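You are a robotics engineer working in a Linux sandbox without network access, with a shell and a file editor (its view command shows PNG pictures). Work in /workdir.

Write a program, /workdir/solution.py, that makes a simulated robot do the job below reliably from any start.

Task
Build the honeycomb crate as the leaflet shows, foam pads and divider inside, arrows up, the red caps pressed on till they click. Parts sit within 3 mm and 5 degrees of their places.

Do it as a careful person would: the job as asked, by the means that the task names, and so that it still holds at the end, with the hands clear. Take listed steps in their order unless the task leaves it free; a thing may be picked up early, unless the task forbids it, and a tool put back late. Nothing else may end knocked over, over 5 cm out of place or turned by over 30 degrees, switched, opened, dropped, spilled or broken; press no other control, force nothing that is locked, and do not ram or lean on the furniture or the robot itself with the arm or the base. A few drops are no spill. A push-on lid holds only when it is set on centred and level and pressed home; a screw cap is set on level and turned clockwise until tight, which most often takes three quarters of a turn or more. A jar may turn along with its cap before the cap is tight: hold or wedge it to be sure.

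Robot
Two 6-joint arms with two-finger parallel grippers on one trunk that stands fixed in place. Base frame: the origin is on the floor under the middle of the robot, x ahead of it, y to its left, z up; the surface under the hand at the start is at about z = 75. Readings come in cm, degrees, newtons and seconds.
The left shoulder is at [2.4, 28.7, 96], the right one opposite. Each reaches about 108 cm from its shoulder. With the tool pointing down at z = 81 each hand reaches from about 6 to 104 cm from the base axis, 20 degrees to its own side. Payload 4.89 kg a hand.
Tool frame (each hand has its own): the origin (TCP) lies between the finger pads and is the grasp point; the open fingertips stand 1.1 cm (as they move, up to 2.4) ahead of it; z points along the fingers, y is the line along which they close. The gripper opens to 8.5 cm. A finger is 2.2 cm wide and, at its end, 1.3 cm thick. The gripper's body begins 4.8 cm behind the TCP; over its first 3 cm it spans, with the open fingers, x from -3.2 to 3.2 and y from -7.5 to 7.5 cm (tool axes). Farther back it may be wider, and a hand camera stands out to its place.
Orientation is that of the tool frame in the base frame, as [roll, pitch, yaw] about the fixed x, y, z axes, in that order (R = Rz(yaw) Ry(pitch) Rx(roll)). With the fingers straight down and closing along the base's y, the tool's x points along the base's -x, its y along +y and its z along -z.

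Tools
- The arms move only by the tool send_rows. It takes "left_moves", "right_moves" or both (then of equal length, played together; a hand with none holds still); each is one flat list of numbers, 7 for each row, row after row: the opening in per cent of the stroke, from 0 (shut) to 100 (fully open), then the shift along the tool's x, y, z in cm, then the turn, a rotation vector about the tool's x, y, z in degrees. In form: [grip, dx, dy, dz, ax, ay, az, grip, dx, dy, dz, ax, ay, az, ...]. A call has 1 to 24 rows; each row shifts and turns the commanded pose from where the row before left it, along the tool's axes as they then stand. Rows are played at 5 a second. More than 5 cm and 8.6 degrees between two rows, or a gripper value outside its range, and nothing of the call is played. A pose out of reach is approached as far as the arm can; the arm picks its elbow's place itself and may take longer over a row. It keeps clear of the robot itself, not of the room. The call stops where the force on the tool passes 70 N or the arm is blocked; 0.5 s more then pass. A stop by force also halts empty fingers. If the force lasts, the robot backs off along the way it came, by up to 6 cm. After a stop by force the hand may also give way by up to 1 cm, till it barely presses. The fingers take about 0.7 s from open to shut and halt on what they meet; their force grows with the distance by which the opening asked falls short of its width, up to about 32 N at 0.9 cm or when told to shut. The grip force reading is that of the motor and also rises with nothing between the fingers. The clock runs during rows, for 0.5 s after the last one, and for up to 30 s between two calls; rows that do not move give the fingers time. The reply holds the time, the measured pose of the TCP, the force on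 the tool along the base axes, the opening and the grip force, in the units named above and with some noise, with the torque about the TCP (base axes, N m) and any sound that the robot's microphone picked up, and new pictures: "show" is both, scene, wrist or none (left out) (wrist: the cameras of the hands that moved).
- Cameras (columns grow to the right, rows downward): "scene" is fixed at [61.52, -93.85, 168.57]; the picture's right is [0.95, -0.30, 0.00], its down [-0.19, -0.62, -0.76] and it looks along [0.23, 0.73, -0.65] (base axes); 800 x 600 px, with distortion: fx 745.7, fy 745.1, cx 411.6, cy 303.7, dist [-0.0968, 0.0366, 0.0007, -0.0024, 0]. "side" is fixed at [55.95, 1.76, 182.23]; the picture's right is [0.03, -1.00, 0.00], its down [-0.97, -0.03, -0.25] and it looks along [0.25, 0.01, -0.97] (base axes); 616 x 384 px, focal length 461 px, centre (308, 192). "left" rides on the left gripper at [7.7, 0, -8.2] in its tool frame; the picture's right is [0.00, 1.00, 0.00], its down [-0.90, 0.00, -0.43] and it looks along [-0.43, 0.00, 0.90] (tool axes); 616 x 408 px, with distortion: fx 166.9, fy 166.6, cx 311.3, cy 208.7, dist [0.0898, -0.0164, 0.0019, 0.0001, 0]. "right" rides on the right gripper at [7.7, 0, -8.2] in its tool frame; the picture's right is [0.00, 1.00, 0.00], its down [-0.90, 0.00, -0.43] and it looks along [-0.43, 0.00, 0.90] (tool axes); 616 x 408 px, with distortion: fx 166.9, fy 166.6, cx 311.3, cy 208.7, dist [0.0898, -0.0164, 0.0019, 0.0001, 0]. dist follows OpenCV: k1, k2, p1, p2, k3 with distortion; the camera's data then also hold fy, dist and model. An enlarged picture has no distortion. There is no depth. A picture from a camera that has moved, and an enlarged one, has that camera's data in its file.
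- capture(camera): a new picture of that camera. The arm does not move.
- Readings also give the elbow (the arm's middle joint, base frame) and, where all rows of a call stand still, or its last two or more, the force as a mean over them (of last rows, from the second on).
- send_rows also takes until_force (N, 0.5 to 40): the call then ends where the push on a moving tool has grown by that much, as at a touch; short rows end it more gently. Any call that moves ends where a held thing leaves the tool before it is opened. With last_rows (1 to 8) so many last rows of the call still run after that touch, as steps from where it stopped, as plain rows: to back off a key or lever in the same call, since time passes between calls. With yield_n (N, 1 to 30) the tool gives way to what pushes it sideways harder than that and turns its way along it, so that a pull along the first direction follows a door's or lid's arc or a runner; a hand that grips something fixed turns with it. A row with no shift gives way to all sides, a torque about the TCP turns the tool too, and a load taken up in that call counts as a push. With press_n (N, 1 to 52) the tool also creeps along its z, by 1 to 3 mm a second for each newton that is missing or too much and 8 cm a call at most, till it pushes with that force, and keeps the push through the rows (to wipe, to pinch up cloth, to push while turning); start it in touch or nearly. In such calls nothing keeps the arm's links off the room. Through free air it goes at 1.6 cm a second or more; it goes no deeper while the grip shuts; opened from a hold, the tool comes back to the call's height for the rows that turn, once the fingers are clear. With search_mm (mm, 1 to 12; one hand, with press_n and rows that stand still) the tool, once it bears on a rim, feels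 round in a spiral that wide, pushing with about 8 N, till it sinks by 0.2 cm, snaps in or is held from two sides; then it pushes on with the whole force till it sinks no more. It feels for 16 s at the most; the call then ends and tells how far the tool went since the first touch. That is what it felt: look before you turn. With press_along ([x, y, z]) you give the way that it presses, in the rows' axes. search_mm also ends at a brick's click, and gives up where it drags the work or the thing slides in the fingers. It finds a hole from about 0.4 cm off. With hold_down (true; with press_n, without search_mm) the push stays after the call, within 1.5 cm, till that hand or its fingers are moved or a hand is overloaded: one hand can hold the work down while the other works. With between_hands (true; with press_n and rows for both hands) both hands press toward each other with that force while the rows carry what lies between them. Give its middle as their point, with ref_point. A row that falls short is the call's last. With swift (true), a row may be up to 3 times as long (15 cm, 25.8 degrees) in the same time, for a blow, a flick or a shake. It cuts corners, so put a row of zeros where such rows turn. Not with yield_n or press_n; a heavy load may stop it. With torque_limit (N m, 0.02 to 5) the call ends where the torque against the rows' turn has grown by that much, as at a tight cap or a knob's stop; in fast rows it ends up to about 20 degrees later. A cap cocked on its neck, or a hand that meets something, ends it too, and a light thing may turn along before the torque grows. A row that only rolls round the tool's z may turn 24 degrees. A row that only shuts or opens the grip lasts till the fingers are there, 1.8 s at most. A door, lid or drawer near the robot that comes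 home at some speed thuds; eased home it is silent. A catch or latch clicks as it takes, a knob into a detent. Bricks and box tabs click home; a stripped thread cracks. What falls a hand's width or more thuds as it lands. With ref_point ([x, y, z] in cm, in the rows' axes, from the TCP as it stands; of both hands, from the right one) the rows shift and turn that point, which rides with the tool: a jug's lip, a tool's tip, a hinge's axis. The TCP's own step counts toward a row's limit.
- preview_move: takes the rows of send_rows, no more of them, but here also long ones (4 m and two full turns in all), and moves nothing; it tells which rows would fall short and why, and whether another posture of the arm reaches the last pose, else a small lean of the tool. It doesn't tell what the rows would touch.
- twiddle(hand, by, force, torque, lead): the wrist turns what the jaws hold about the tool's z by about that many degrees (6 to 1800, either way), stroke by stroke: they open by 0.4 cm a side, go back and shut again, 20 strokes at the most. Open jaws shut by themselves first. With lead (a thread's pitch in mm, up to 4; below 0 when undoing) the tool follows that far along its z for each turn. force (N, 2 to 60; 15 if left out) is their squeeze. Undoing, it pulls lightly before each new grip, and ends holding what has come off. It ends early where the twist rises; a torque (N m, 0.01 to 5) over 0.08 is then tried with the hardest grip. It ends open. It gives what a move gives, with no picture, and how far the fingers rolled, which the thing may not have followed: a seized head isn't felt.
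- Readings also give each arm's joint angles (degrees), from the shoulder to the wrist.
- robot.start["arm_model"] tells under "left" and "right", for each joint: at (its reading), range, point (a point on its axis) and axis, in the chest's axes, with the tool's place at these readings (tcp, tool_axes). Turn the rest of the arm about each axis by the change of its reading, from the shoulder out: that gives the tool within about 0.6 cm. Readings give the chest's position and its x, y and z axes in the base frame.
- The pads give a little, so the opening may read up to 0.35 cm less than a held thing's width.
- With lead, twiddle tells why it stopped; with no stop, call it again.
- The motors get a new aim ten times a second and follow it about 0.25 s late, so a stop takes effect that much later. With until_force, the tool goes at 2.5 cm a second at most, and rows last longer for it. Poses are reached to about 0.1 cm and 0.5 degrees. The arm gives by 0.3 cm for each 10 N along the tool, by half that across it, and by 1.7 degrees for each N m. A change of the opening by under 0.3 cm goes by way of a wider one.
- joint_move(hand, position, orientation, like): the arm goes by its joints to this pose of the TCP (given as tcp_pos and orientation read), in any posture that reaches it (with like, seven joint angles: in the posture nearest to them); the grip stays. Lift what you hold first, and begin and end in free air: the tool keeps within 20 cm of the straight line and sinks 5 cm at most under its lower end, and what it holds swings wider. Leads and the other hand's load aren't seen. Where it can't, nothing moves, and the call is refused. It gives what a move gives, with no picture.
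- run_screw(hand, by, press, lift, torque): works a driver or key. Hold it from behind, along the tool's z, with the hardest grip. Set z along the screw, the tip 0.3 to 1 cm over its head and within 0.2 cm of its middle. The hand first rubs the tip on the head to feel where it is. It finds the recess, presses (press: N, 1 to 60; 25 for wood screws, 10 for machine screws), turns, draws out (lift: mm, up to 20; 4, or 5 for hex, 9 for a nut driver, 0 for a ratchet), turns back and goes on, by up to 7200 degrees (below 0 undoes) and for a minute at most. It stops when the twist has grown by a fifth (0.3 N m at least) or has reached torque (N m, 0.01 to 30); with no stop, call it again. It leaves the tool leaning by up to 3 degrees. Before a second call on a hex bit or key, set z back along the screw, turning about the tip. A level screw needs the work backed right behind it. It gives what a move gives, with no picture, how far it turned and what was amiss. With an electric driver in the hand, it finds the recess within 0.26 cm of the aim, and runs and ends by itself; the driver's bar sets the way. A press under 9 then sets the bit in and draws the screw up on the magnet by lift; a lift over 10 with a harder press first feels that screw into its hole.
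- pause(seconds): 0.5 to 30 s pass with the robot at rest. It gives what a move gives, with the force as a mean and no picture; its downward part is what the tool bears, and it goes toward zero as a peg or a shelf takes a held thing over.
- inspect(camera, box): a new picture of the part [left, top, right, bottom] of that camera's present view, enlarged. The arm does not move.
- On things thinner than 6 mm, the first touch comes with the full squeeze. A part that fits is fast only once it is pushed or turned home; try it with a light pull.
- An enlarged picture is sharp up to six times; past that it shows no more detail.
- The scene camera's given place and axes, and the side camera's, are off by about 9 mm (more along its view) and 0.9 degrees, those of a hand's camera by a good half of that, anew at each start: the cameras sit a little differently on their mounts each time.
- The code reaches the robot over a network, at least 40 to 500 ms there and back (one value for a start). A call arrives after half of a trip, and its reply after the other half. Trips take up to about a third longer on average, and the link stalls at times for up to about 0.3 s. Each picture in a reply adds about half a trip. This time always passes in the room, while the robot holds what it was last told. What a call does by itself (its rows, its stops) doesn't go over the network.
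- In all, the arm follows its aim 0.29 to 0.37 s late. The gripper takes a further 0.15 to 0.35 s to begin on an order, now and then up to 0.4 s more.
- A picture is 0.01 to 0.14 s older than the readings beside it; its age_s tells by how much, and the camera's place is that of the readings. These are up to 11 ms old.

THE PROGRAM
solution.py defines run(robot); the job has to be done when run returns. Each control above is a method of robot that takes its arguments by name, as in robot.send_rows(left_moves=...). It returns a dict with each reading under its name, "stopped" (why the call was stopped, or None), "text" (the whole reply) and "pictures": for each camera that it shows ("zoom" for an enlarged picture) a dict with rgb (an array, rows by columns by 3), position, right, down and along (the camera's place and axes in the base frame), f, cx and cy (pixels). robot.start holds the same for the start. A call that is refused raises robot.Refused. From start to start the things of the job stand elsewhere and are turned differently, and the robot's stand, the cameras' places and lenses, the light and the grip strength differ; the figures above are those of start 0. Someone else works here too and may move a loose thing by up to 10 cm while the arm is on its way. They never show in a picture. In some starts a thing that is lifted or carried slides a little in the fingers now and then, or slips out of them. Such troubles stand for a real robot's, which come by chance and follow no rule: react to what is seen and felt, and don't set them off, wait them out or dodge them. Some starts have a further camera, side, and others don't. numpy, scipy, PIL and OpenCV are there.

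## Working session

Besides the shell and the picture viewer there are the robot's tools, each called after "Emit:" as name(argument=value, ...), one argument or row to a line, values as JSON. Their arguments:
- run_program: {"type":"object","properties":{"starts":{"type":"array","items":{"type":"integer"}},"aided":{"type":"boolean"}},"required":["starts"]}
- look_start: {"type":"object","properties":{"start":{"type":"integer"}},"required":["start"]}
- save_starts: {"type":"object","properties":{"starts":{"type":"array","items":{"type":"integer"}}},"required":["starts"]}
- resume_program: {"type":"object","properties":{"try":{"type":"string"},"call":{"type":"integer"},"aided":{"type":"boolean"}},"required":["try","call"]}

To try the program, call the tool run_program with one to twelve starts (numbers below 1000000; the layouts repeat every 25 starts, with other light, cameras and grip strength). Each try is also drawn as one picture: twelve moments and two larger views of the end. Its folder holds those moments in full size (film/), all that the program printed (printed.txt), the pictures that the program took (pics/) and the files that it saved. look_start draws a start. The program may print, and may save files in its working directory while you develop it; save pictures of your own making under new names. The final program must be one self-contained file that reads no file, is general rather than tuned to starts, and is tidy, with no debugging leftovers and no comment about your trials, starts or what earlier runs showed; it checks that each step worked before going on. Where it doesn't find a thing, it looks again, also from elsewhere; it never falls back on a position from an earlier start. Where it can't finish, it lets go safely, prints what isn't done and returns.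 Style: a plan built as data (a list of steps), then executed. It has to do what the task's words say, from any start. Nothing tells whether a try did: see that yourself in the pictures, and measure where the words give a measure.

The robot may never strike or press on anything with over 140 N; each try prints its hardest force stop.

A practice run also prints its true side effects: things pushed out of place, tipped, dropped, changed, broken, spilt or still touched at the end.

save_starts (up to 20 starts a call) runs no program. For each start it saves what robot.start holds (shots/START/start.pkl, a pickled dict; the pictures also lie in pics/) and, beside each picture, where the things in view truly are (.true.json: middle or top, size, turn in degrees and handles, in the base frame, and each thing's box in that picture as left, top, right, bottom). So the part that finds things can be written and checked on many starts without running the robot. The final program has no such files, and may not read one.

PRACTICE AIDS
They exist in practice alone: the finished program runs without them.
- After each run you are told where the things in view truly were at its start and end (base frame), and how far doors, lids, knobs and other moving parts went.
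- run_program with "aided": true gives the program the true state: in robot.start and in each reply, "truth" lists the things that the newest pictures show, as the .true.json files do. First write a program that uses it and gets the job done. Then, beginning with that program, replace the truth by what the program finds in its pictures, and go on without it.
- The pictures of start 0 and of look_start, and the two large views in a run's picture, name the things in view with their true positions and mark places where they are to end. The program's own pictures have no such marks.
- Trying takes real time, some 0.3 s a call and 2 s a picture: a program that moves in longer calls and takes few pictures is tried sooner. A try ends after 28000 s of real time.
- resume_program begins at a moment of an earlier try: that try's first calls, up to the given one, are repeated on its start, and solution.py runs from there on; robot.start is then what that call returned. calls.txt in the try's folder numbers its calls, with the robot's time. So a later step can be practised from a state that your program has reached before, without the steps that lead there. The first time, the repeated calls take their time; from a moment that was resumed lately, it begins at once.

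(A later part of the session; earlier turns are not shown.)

```bash
cd /workdir && cat dev/wrap.py dev/fake.py dev/res.py dev/build.sh dev/lg.sh dev/rec.py dev/ed.py
```

```text
# ======================= development wrapper (not part of the final program)
import pickle as _pk, time as _tm, traceback as _tb
np.set_printoptions(precision=2,suppress=True,linewidth=170)
class _D: views=[]; fits=[]; moves=[]; n=0; truth=None; t0=_tm.process_time(); cell=None
def _show(T): return np.r_[T[:3,3],Rotation.from_matrix(T[:3,:3]).as_euler('xyz',degrees=True)]
class _Robot:
    def __init__(s,r): s.r=r; s.start=r.start; s.Refused=r.Refused
    def __getattr__(s,name):
        def call(**kw):
            out=getattr(s.r,name)(**kw); _D.n+=1
            if name=='send_rows': _D.moves.append((kw,{k:out[k] for k in out if k.endswith(('tcp_pos','orientation','ft_force','width','stopped'))}))
            if name=='inspect': _D.truth=out.get('truth')
            if name=='send_rows':
                h='left' if 'left_moves' in kw else 'right'
                heard=[l for l in out['text'].split('\n') if l.startswith('heard')]
                F=np.array(out[h+'_ft_force'])
                _D.log.write(f"{_D.n} t={out['clock']} {h} rows={len(kw[h+'_moves'])//7} {kw.get('until_force','')} p={out[h+'_tcp_pos']} o={out[h+'_orientation']} w={out[h+'_width']} F={F} {out['stopped'] or ''} {heard or ''}\n"); _D.log.flush()
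                if (heard and 'snap' not in str(heard)) or (out['stopped'] and 'until_force' not in kw) or np.linalg.norm(F)>20: print(f'  #{_D.n}',h,out[h+'_tcp_pos'],F,(out['stopped'] or '')[:70],heard)
            return out
        return call
_vi=View.__init__
def _view_init(self,picture,camera,tool,body):
    _vi(self,picture,camera,tool,body); self.id=len(_D.views); self.truth=_D.truth
    _D.views.append(dict(pic={k:v for k,v in picture.items() if k!='rgb'},tool=tool,body=(body.frames,body.half),balance=camera.balance,error=camera.error.copy(),truth=_D.truth,call=_D.n,side=[h.side for h in _D.cell.hands if h.camera is camera][0]))
    cv2.imwrite(f'v{self.id}.png',picture['rgb'][:,:,::-1])
View.__init__=_view_init
_ci=Cell.__init__
def _cell_init(self,robot): _D.cell=self; _ci(self,robot)
Cell.__init__=_cell_init
_NAMES={'post':'corner post','cap':'corner cap','pad':'foam pad','lid':'crate lid','divider':'white divider'}
def _err(shape,pose,views):
    c=apply(pose,shape.middle); ts=[]
    for v in views:
        t=v.truth or []; t=t['things'] if isinstance(t,dict) else t
        ts+=[x for x in t if x['name']==_NAMES.get(shape.name,shape.name)]
    if not ts: return ''
    t=min(ts,key=lambda t:np.linalg.norm(c-t['centre'])); return f"err {c-t['centre']} tilt {tilt_of(pose):.1f}/{t['tilt']}"
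_mi=Matcher.__init__
def _m_init(self,shape,views,others=()): _mi(self,shape,views,others); self.others=others
Matcher.__init__=_m_init
_mf=Matcher.fit; _md=Matcher.discover
def _rec(self,kind,f,**kw):
    _D.fits.append(dict(kind=kind,shape=self.shape.name,views=[v.id for v in self.views],errors=[v.camera.error.copy() for v in self.views],others=[(b.frames,b.half) for b in self.others],result=f.pose,edges=f.edges,colour=f.colour,call=_D.n,**kw))
    _D.log.write(f'   fit{len(_D.fits)-1} {kind} {self.shape.name} v{[v.id for v in self.views]} {_show(f.pose)} e={f.edges:.2f} c={f.colour:.2f} {_err(self.shape,f.pose,self.views)}\n')
def _m_fit(self,pose,spread,pivot=None,tries=1500):
    f=_mf(self,pose,spread,pivot,tries)
    if not getattr(self,'quiet',0): _rec(self,'fit',f,pose=pose,spread=spread,pivot=pivot,tries=tries)
    return f
def _m_disc(self,seeds,spread,count):
    self.quiet=1; fs=_md(self,seeds,spread,count); self.quiet=0
    for f in fs[:2]:
        if f is fs[0] or f.good: _rec(self,'discover',f,spread=spread)
    return fs
Matcher.fit=_m_fit; Matcher.discover=_m_disc
_SN={s.name:s for s in (BASE,POST,LID,PAD,CAP,*BOARDS)}
def _state():
    c=_D.cell
    return dict(call=_D.n,step=_D.step,cams={h.side:(h.camera.error.copy(),h.camera.balance) for h in c.hands},base=c.base.pose.copy() if c.base else None,bench=c.bench,
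      things=[(t.shape.name,t.pose.copy(),t.home.copy(),t.state) for t in c.things],extra=[{k:v for k,v in vars(t).items() if k not in('shape','pose','home','state')} for t in c.things],fixtures=[(b.frames,b.half) for b in c.fixtures],
      hands={h.side:(h.grip,h.aim.copy(),h.load and (c.things.index(h.load.thing),h.load.hold.copy(),h.load.width)) for h in c.hands},
      readings={k:v for k,v in c.link.readings.items() if k not in ('pictures','truth')})
def _restore(c,s):
    for h in c.hands: h.camera.error,h.camera.balance=s['cams'][h.side]
    c.base=Thing(BASE,s['base'],s['base'],'built'); c.bench=s['base'][2,3]-DECK_HEIGHT
    c.things=[Thing(_SN[n],p,hm,st) for n,p,hm,st in s['things']]
    for t,e in zip(c.things,s.get('extra',[])): vars(t).update(e)
    hs=[t.pose for t in c.things]
    for t in c.things: t.pose=t.home
    c.fixtures=[]; c.add_fixtures()
    for t,p in zip(c.things,hs): t.pose=p
    for h in c.hands:
        if 'hands' in s:
            h.grip,h.aim,ld=s['hands'][h.side]; h.load=ld and Load(c.things[ld[0]],ld[1],ld[2])
_D.states=[]; _D.step=0
def _stepped(k,title,action):
    def go(*a):
        _D.step=k; _D.states.append(_state()); _D.log.write(f'== {k} {title}\n'); return action(*a)
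    return go
PLAN[:]=[(s[0],_stepped(k,s[0],s[1]),*s[2:]) for k,s in enumerate(PLAN)]
_print=print
def print(*a):
    _D.log.write('## '+' '.join(map(str,a))+'\n'); _D.log.flush(); _D.cell and _D.states.append(_state()); _D.np=getattr(_D,'np',0)+1
    if _D.np<globals().get('_NP',10) or 'calls' in a or 'Stopped' in str(a[0]) or 'Traceback' in str(a[0]): _print(*a)
_run=run
def run(robot):
    _D.log=open('log.txt','w')
    try: globals().get('_script',_run)(_Robot(robot))
    except Exception: print(_tb.format_exc()[-1500:])
    finally:
        c=_D.cell
        _pk.dump(dict(states=_D.states,moves=_D.moves,views=_D.views,fits=_D.fits,cams={h.side:(h.camera.error,h.camera.balance) for h in c.hands},base=c.base.pose if c.base else None,things=[(t.shape.name,t.pose,t.home,t.state) for t in c.things]),open('rec.pkl','wb'))
        print('calls',_D.n,'pictures',len(_D.views),'cpu',round(_tm.process_time()-_D.t0),'clock',c.link.readings['clock'])
# kinematic stand-in for planning tests
class Fake:
    def __init__(s,n=0):
        s.start=pickle.load(open(f'/workdir/shots/{n}/start.pkl','rb')); s.st=dict(s.start); s.st['text']=''; s.st['stopped']=None; s.n=0
    def put(s,h,p,o,w=8.5):
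        s.st[h+'_tcp_pos']=list(p); s.st[h+'_orientation']=list(o); s.st[h+'_width']=w
    def send_rows(s,**kw):
        s.n+=1
        for h in ('left','right'):
            if h+'_moves' in kw:
                T=tool_of(s.st,h)
                for r in np.reshape(kw[h+'_moves'],(-1,7)): T=T@twist(r[1:])
                w=r[0]*8.5/100
                s.put(h,T[:3,3],Rotation.from_matrix(T[:3,:3]).as_euler('xyz',degrees=True),max(w,getattr(s,'width',{}).get(h,0)))
        return dict(s.st)
import json
SH={'corner post':POST,'corner cap':CAP,'foam pad':PAD,'crate lid':LID,'white divider':DIVIDER,'long wall':LONG_WALL,'short wall':SHORT_WALL}
def truthlist(n):
    out=[]
    for f in glob.glob(f'/workdir/shots/{n}/pics/*.true.json'):
        d=json.load(open(f)); d=d['things'] if isinstance(d,dict) else d
        for t in d:
            if not any(t['name']==u['name'] and np.linalg.norm(np.subtract(t['centre'],u['centre']))<.5 for u in out): out.append(t)
    return out
def truecell(n,cls=None):
    r=Fake(n); c=(cls or Cell)(r); b=shift(75.2,4,80.3)@turn(z=90); c.base=Thing(BASE,b,b,'built'); c.fake=r
    for t in truthlist(n):
        sh=SH[t['name']]
        if sh in (POST,*BOARDS): continue
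        p=shift(*t['centre'][:2],75)@turn(z=t['yaw']); c.things.append(Thing(sh,p,p))
    for y,a in ((-30.5,180),(-25.5,90),(-20.5,0),(-15.5,-90)):
        p=shift(90,y,75.8)@turn(z=a); c.things.append(Thing(POST,p,p))
    for x,sh in ((66.4,SHORT_WALL),(69.7,SHORT_WALL),(73,DIVIDER),(76.3,LONG_WALL),(79.6,LONG_WALL)):
        p=shift(x,-24.5,75.8)@turn(z=90); c.things.append(Thing(sh,p,p))
    c.add_fixtures()
    return c
CORN=[((-1,-1),0),((1,-1),90),((1,1),180),((-1,1),270)]
PLACES=[(PAD,shift(0,-3.7)),(PAD,shift(0,3.7))]+[(POST,shift(x*10.5,y*7.2)@turn(z=a)) for (x,y),a in CORN]+[(DIVIDER,shift())]+[(LONG_WALL,shift(0,y)) for y in (-7.2,7.2)]+[(SHORT_WALL,shift(x)@turn(z=90)) for x in (10.5,-10.5)]+[(LID,shift(z=9.95))]+[(CAP,shift(x*10.5,y*7.2,11.45)) for (x,y),a in CORN]
# res.py RUN CALL|end START [script]: dev build that resumes with the recorded state
import sys,pickle,base64,subprocess,zlib,numpy as np
run,call,n=sys.argv[1:4]
subprocess.run(['/workdir/dev/build.sh'])
r=pickle.load(open(f'/workdir/runs/{run}/rec.pkl','rb'))
s=dict(cams=r['cams'],base=np.array([[0,-1,0,75.2],[1,0,0,4],[0,0,1,80.3],[0,0,0,1.]]),things=[(a,h,h,'loose') for a,p,h,_ in r['things']],step=2) if call=='home' else [s for s in r['states'] if s['call']==int(call)][-1]
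st=pickle.load(open(f'/workdir/shots/{n}/start.pkl','rb'))
keep={'arm_model':st['arm_model'],'pictures':{k:dict(v,rgb=v['rgb'].shape) for k,v in st['pictures'].items() if k in('left','right')}}
blob=base64.b64encode(zlib.compress(pickle.dumps((s,keep))))
open('/workdir/solution.py','a').write(f'''
import base64 as _b64, zlib as _zl
_S,_K=_pk.loads(_zl.decompress(_b64.b64decode({blob!r})))
for _p in _K['pictures'].values(): _p['rgb']=np.full(_p['rgb'],128,np.uint8)
_ci0=Cell.__init__
def _ci2(self,robot):
    robot.start=dict(robot.start,**_K); _ci0(self,robot); _restore(self,_S)
Cell.__init__=_ci2
del PLAN[:_S['step']]
'''+(open(sys.argv[4]).read() if len(sys.argv)>4 else ''))
#!/bin/bash
cd /workdir
if [ "$1" = final ]; then cat src/[a-z]_*.py > solution.py; else cat src/[a-z]_*.py dev/wrap.py > solution.py; fi
python3 -c "import ast;ast.parse(open('solution.py').read())" && wc -l solution.py
#!/bin/bash
# lg.sh run from to : condensed log between call numbers
awk -v a=$2 -v b=$3 '/^[0-9]+ t=/{n=$1} n>=a && n<=b' /workdir/runs/$1/log.txt | sed -E 's/ t=[0-9.]+//; s/rows=/r/; s/ F=/ /; s/ +/ /g; s/, /,/g; s/stopped in row ([0-9]+) \([a-z]+ hand\): /STOP\1 /; s/ fit / /; s/ v\[[0-9,]*\]//; s/left/L/; s/right/R/; s/ [po]=/ /g' | cut -c1-${4:-135}
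exec(open('/workdir/dev/t.py').read()); exec(open('/workdir/dev/fake.py').read())
SN={s.name:s for s in (BASE,POST,LID,PAD,CAP,*BOARDS)}
class Rec:
    def __init__(s,d):
        s.d='/workdir/runs/'+d; s.r=pickle.load(open(s.d+'/rec.pkl','rb')); s.c={}
        s.cams={h:Camera(e,b) for h,(e,b) in s.r['cams'].items()}
        s.base=s.r['base']
    def v(s,i):
        if i not in s.c:
            d=s.r['views'][i]; pic=dict(d['pic'],rgb=cv2.imread(f'{s.d}/v{i}.png')[:,:,::-1])
            s.c[i]=View(pic,s.cams[d['side']],d['tool'],Boxes(*d['body'])); t=d['truth'] or []
            s.c[i].truth=t['things'] if isinstance(t,dict) else t
        return s.c[i]
    def m(s,k):
        f=s.r['fits'][k]; return Matcher(SN[f['shape']],[s.v(i) for i in f['views']],[Boxes(*b) for b in f['others']]),f
    def showfit(s,ks,sc=1,nc=2):
        ims=[];names=[]
        for k in ks:
            m,f=s.m(k)
            for i in range(len(m.views)): ims.append(overlay(m,f['result'],i,sc)); names.append(f"fit{k} v{f['views'][i]}")
        sheet(ims,nc,names=names)
    def showviews(s,ids,nc=3,sc=1):
        sheet([cv2.resize(cv2.imread(f'{s.d}/v{i}.png'),None,fx=sc,fy=sc) for i in ids],nc,names=[f'v{i}' for i in ids])
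def sub(f,a,b):
    f='/workdir/'+f; s=open(f).read(); assert s.count(a)==1,(f,a,s.count(a)); open(f,'w').write(s.replace(a,b))
def cut(f,a,b,new):
    f='/workdir/'+f; s=open(f).read(); assert s.count(a)==1,(f,a,s.count(a)); i=s.index(a); j=s.index(b,i+1) if b else len(s); open(f,'w').write(s[:i]+new+s[j:])
```

View /workdir/start0/pics/000_side.png

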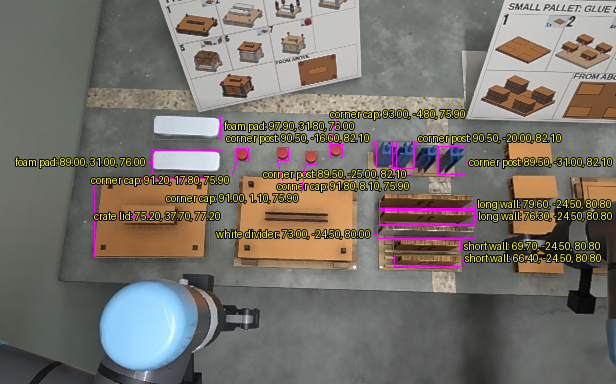

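```bash
cd /workdir && cat dev/t.py | head -70; ls runs; ls shots; grep -n "class Handling" -A45 /tmp/src_v1/e_grips.py | head -80; grep -n "APPROACH" /tmp/src_v1/*.py | head
```

```text
import sys,glob,pickle,time
src=''.join(open(f).read() for f in sorted(glob.glob('/workdir/src/[a-z]_*.py')))
exec(compile(src,'sol','exec'),globals())
np.set_printoptions(precision=3,suppress=True,linewidth=170)
def tool_of(st,h):
    T=np.eye(4); T[:3,3]=st[h+'_tcp_pos']; T[:3,:3]=Rotation.from_euler('xyz',st[h+'_orientation'],degrees=True).as_matrix(); return T
def load(f,h,cam):
    d=pickle.load(open(f,'rb')); st=d['state']
    body=Boxes.join([gripper_boxes(st[k+'_width']).at(tool_of(st,k)) for k in ('left','right')])
    v=View(d['pic'],cam,tool_of(st,h),body); v.st=st; v.raw=d['pic']['rgb']; return v
def overlay(m,pose,i=0,sc=2,shade=True):
    v=m.views[i]; im=(np.clip(v.rgb,0,1)**.8*255).astype(np.uint8)[:,:,::-1].copy()
    im=cv2.resize(im,None,fx=sc,fy=sc,interpolation=cv2.INTER_CUBIC)
    shape=m.shape; local=(inv(v.pose)@pose)[None].astype(np.float32)
    seen=m.sight(v,m.depths[i],local,shape.points)[2][0]&m.contours(local,...)[0]
    seen[seen]=~shape.hides(inv(local[0])[:3,3],shape.points[seen])
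    pts,edges,normals,n=m.matches(v,m.depths[i],pose,2)
    ok={tuple(p) for p,e,nn in zip(pts,edges,normals) if abs((v.project(apply(pose,[p]))[0]-e)@nn)<1.6}
    for p,q in zip(shape.points[seen],v.project(apply(pose,shape.points[seen]))):
        cv2.circle(im,tuple(int(x) for x in ((q+.5)*sc-.5)*16),int(16*max(1,sc*.6)),(0,255,0) if tuple(p) in ok else (255,0,255),-1,cv2.LINE_AA,4)
    if shade:
        d=cv2.resize(m.depths[i],None,fx=sc,fy=sc,interpolation=cv2.INTER_NEAREST)[:im.shape[0],:im.shape[1]]
        cs,_=cv2.findContours((d<1000).astype(np.uint8),cv2.RETR_LIST,cv2.CHAIN_APPROX_SIMPLE); cv2.drawContours(im,cs,-1,(255,255,0),1)
    return im
def sheet(ims,nc,out='/tmp/m2.png',names=None):
    h=max(i.shape[0] for i in ims); w=max(i.shape[1] for i in ims)
    c=np.zeros(((len(ims)+nc-1)//nc*h,nc*w,3),np.uint8)
    for k,i in enumerate(ims):
        y,x=k//nc*h,k%nc*w; c[y:y+i.shape[0],x:x+i.shape[1]]=i
        if names: cv2.putText(c,names[k],(x+4,y+14),0,.5,(0,255,255),1)
    cv2.imwrite(out,c)
def show(T): return np.r_[T[:3,3],Rotation.from_matrix(T[:3,:3]).as_euler('xyz',degrees=True)]
def geofit(make,x0,sets,reaches=(8,5,3,2,2),prior=1.):
    """make(x)->list of convex bodies with stable vertex order; sets=[(views,pose)]"""
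    x=np.array(x0,float)
    for reach in reaches:
        sh=make(x); V0=np.concatenate([h.points for h in sh.hulls]); data=[]
        # express each sample as a blend of its edge's two vertices
        E=[]; off=0
        for h in sh.hulls:
            for a,b,*_ in Shape.edges_of(h):
                ia=off+np.argmin(np.linalg.norm(h.points-a,axis=1)); ib=off+np.argmin(np.linalg.norm(h.points-b,axis=1)); E.append((ia,ib))
            off+=len(h.points)
        E=np.array(E); A,B=V0[E[:,0]],V0[E[:,1]]
        for views,pose in sets:
            m=Matcher(sh,views)
            for v,(p,e,n,c) in zip(views,m.all_matches(pose,reach)):
                t=(((p[:,None]-A)*(B-A)).sum(2)/((B-A)**2).sum(1)).clip(0,1)
                k=np.linalg.norm(A+t[...,None]*(B-A)-p[:,None],axis=2).argmin(1)
                data.append((v,pose,E[k],t[np.arange(len(p)),k][:,None],e,n))
        def res(y):
            V=np.concatenate([h.points for h in make(y).hulls])
            return np.concatenate([((v.project(apply(pose,V[k[:,0]]*(1-t)+V[k[:,1]]*t))-e)*n).sum(1) for v,pose,k,t,e,n in data]+[(y-x0)*prior])
        r=least_squares(res,x,loss='cauchy',f_scale=reach/3,diff_step=1e-4,max_nfev=10); x=r.x
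        print(x,len(r.fun),np.median(np.abs(r.fun)).round(2))
    return x
cams={h:Camera(e) for h,e in pickle.load(open('/workdir/dev/cams0.pkl','rb')).items()}
def L(n,run='007'):
    f=f'runs/{run}_start0/{n}.pkl'
    d=pickle.load(open(f,'rb')); pos=np.array(d['pic']['position'])
    h=min(('left','right'),key=lambda h:np.linalg.norm(np.array(d['state'][h+'_tcp_pos'])-pos))
    return load(f,h,cams[h])
def wire(v,boxes,im=None,sc=1,col=(0,255,255)):
    if im is None:
        im=(np.clip(v.rgb,0,1)**.5*255).astype(np.uint8)[:,:,::-1].copy(); im=cv2.resize(im,None,fx=sc,fy=sc,interpolation=cv2.INTER_CUBIC)
    for c in boxes.corners():
        loc=apply(inv(v.pose),c); q=(v.project(c)+.5)*sc-.5
        for i in range(8):
            for b in (1,2,4):
                if not i&b and min(loc[i,2],loc[i|b,2])>.5: cv2.line(im,tuple(int(x) for x in q[i]),tuple(int(x) for x in q[i|b]),col,1,cv2.LINE_AA)
002_start1
004_start0
005_start0
006_start0
006_start3
007_start0
008_start0
009_start0
010_start0
011_start0
011_start1
011_start2
011_start3
011_start4
011_start5
012_start0
012_start8
013_start0
013_start8
014_start0
014_start8
015_start0
015_start8
016_start1
016_start3
017_start0
018_start3
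019_start3
020_start3
0
1
10
11
12
13
14
15
16
17
18
19
2
20
21
22
23
24
3
4
5
6
7
8
9
4:class Handling:
5-    """How a kind of part is held and set in its place."""
6-    width: float            # between the fingers
7-    opening: float          # of the fingers around it
8-    release: float          # of the fingers as they let go
9-    entry: float            # height over its place at which it meets its guides
10-    drop: float             # height over its place at which it is let go
11-    tools: np.ndarray       # the tool's poses in the part's frame
12-    costs: np.ndarray       # how poor each of them is
13-
14-
15-def handling(shape, width, opening, entry, sites, sides=(0, 180), tilts=range(-20, 61, 5),
16-             release=None, drop=0.0):
17-    """Each site is a frame to close on, how far the fingertips pass it, and a cost."""
18-    tools, costs = [], []
19-    for (site, depth, cost), side in itertools.product(sites, sides):
20-        fan = twist([[0, 0, 0, 0, 180 - tilt, 0] for tilt in tilts])
21-        tools.append(site @ turn(z=side) @ fan @ shift(z=depth - fingertip(width)))
22-        costs.append(np.full(len(fan), cost))
23-    tools, costs = np.concatenate(tools), np.concatenate(costs)
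24-    fits = gripper_boxes(opening).at(tools).gaps(shape.solids) > 0.1
25-    return Handling(width, opening, release or opening, entry, drop, tools[fits], costs[fits])
26-
27-
28-def board_handling(shape, entry):
29-    sites = [(shift(x, 0, shape.size[2] - depth), 0, 0.15 * abs(x) + 0.8 * (2.8 - depth))
30-             for x in (0, 1.2, -1.2, 2.4, -2.4, 3.6, -3.6, 5, -5)
31-             for depth in (2.8, 2.4, 2.0, 1.6, 1.2)]
32-    return handling(shape, 1.0, 2.0, entry, sites)
33-
34-
35-HANDLING = {
36-    PAD: handling(PAD, 4.8, 6.6, RAIL_HEIGHT, [
37-        (shift(x, 0, z) @ turn(x=roll), 0, 0.1 * abs(x) + 0.05 * abs(roll) + z)
38-        for x in (0, 2.5, -2.5) for z in (1.0, 1.2, 1.4) for roll in (0, 6, -6, 12, -12)],
39-        tilts=range(-10, 31, 5), release=5.5, drop=0.65),
40-    POST: handling(POST, 3.1, 4.8, PEG_HEIGHT, [
41-        (turn(z=side) @ shift(0, across, z), 1.8, 0.15 * (8.2 - z))
42-        for side, across in ((0, 0.55), (-90, 0.55)) for z in (8.2, 7.0, 5.5)],
43-        tilts=range(-120, 121, 5)),
44-    DIVIDER: board_handling(DIVIDER, RAIL_HEIGHT),
45-    LONG_WALL: board_handling(LONG_WALL, WALL_HEIGHT),
46-    SHORT_WALL: board_handling(SHORT_WALL, WALL_HEIGHT),
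47-    LID: handling(LID, 4.0, 6.2, PIN_TOP - WALL_HEIGHT, [
48-        (shift(x, 0, z), 0, 0.25 * abs(x) + 0.5 * z)
49-        for x in (0, 2, -2, 4, -4) for z in (2.1, 2.6)]),
/tmp/src_v1/f_cell.py:7:APPROACH = 2.5              # a part pauses this far above its guides, to be looked at
/tmp/src_v1/h_builder.py:132:            self.carry(hand, shift(z=entry + APPROACH) @ goal)
/tmp/src_v1/h_builder.py:143:            hand.feel(shift(z=APPROACH) @ hand.pose, force=20)
/tmp/src_v1/h_builder.py:221:        self.carry(hand, shift(z=entry + APPROACH) @ pose)
```

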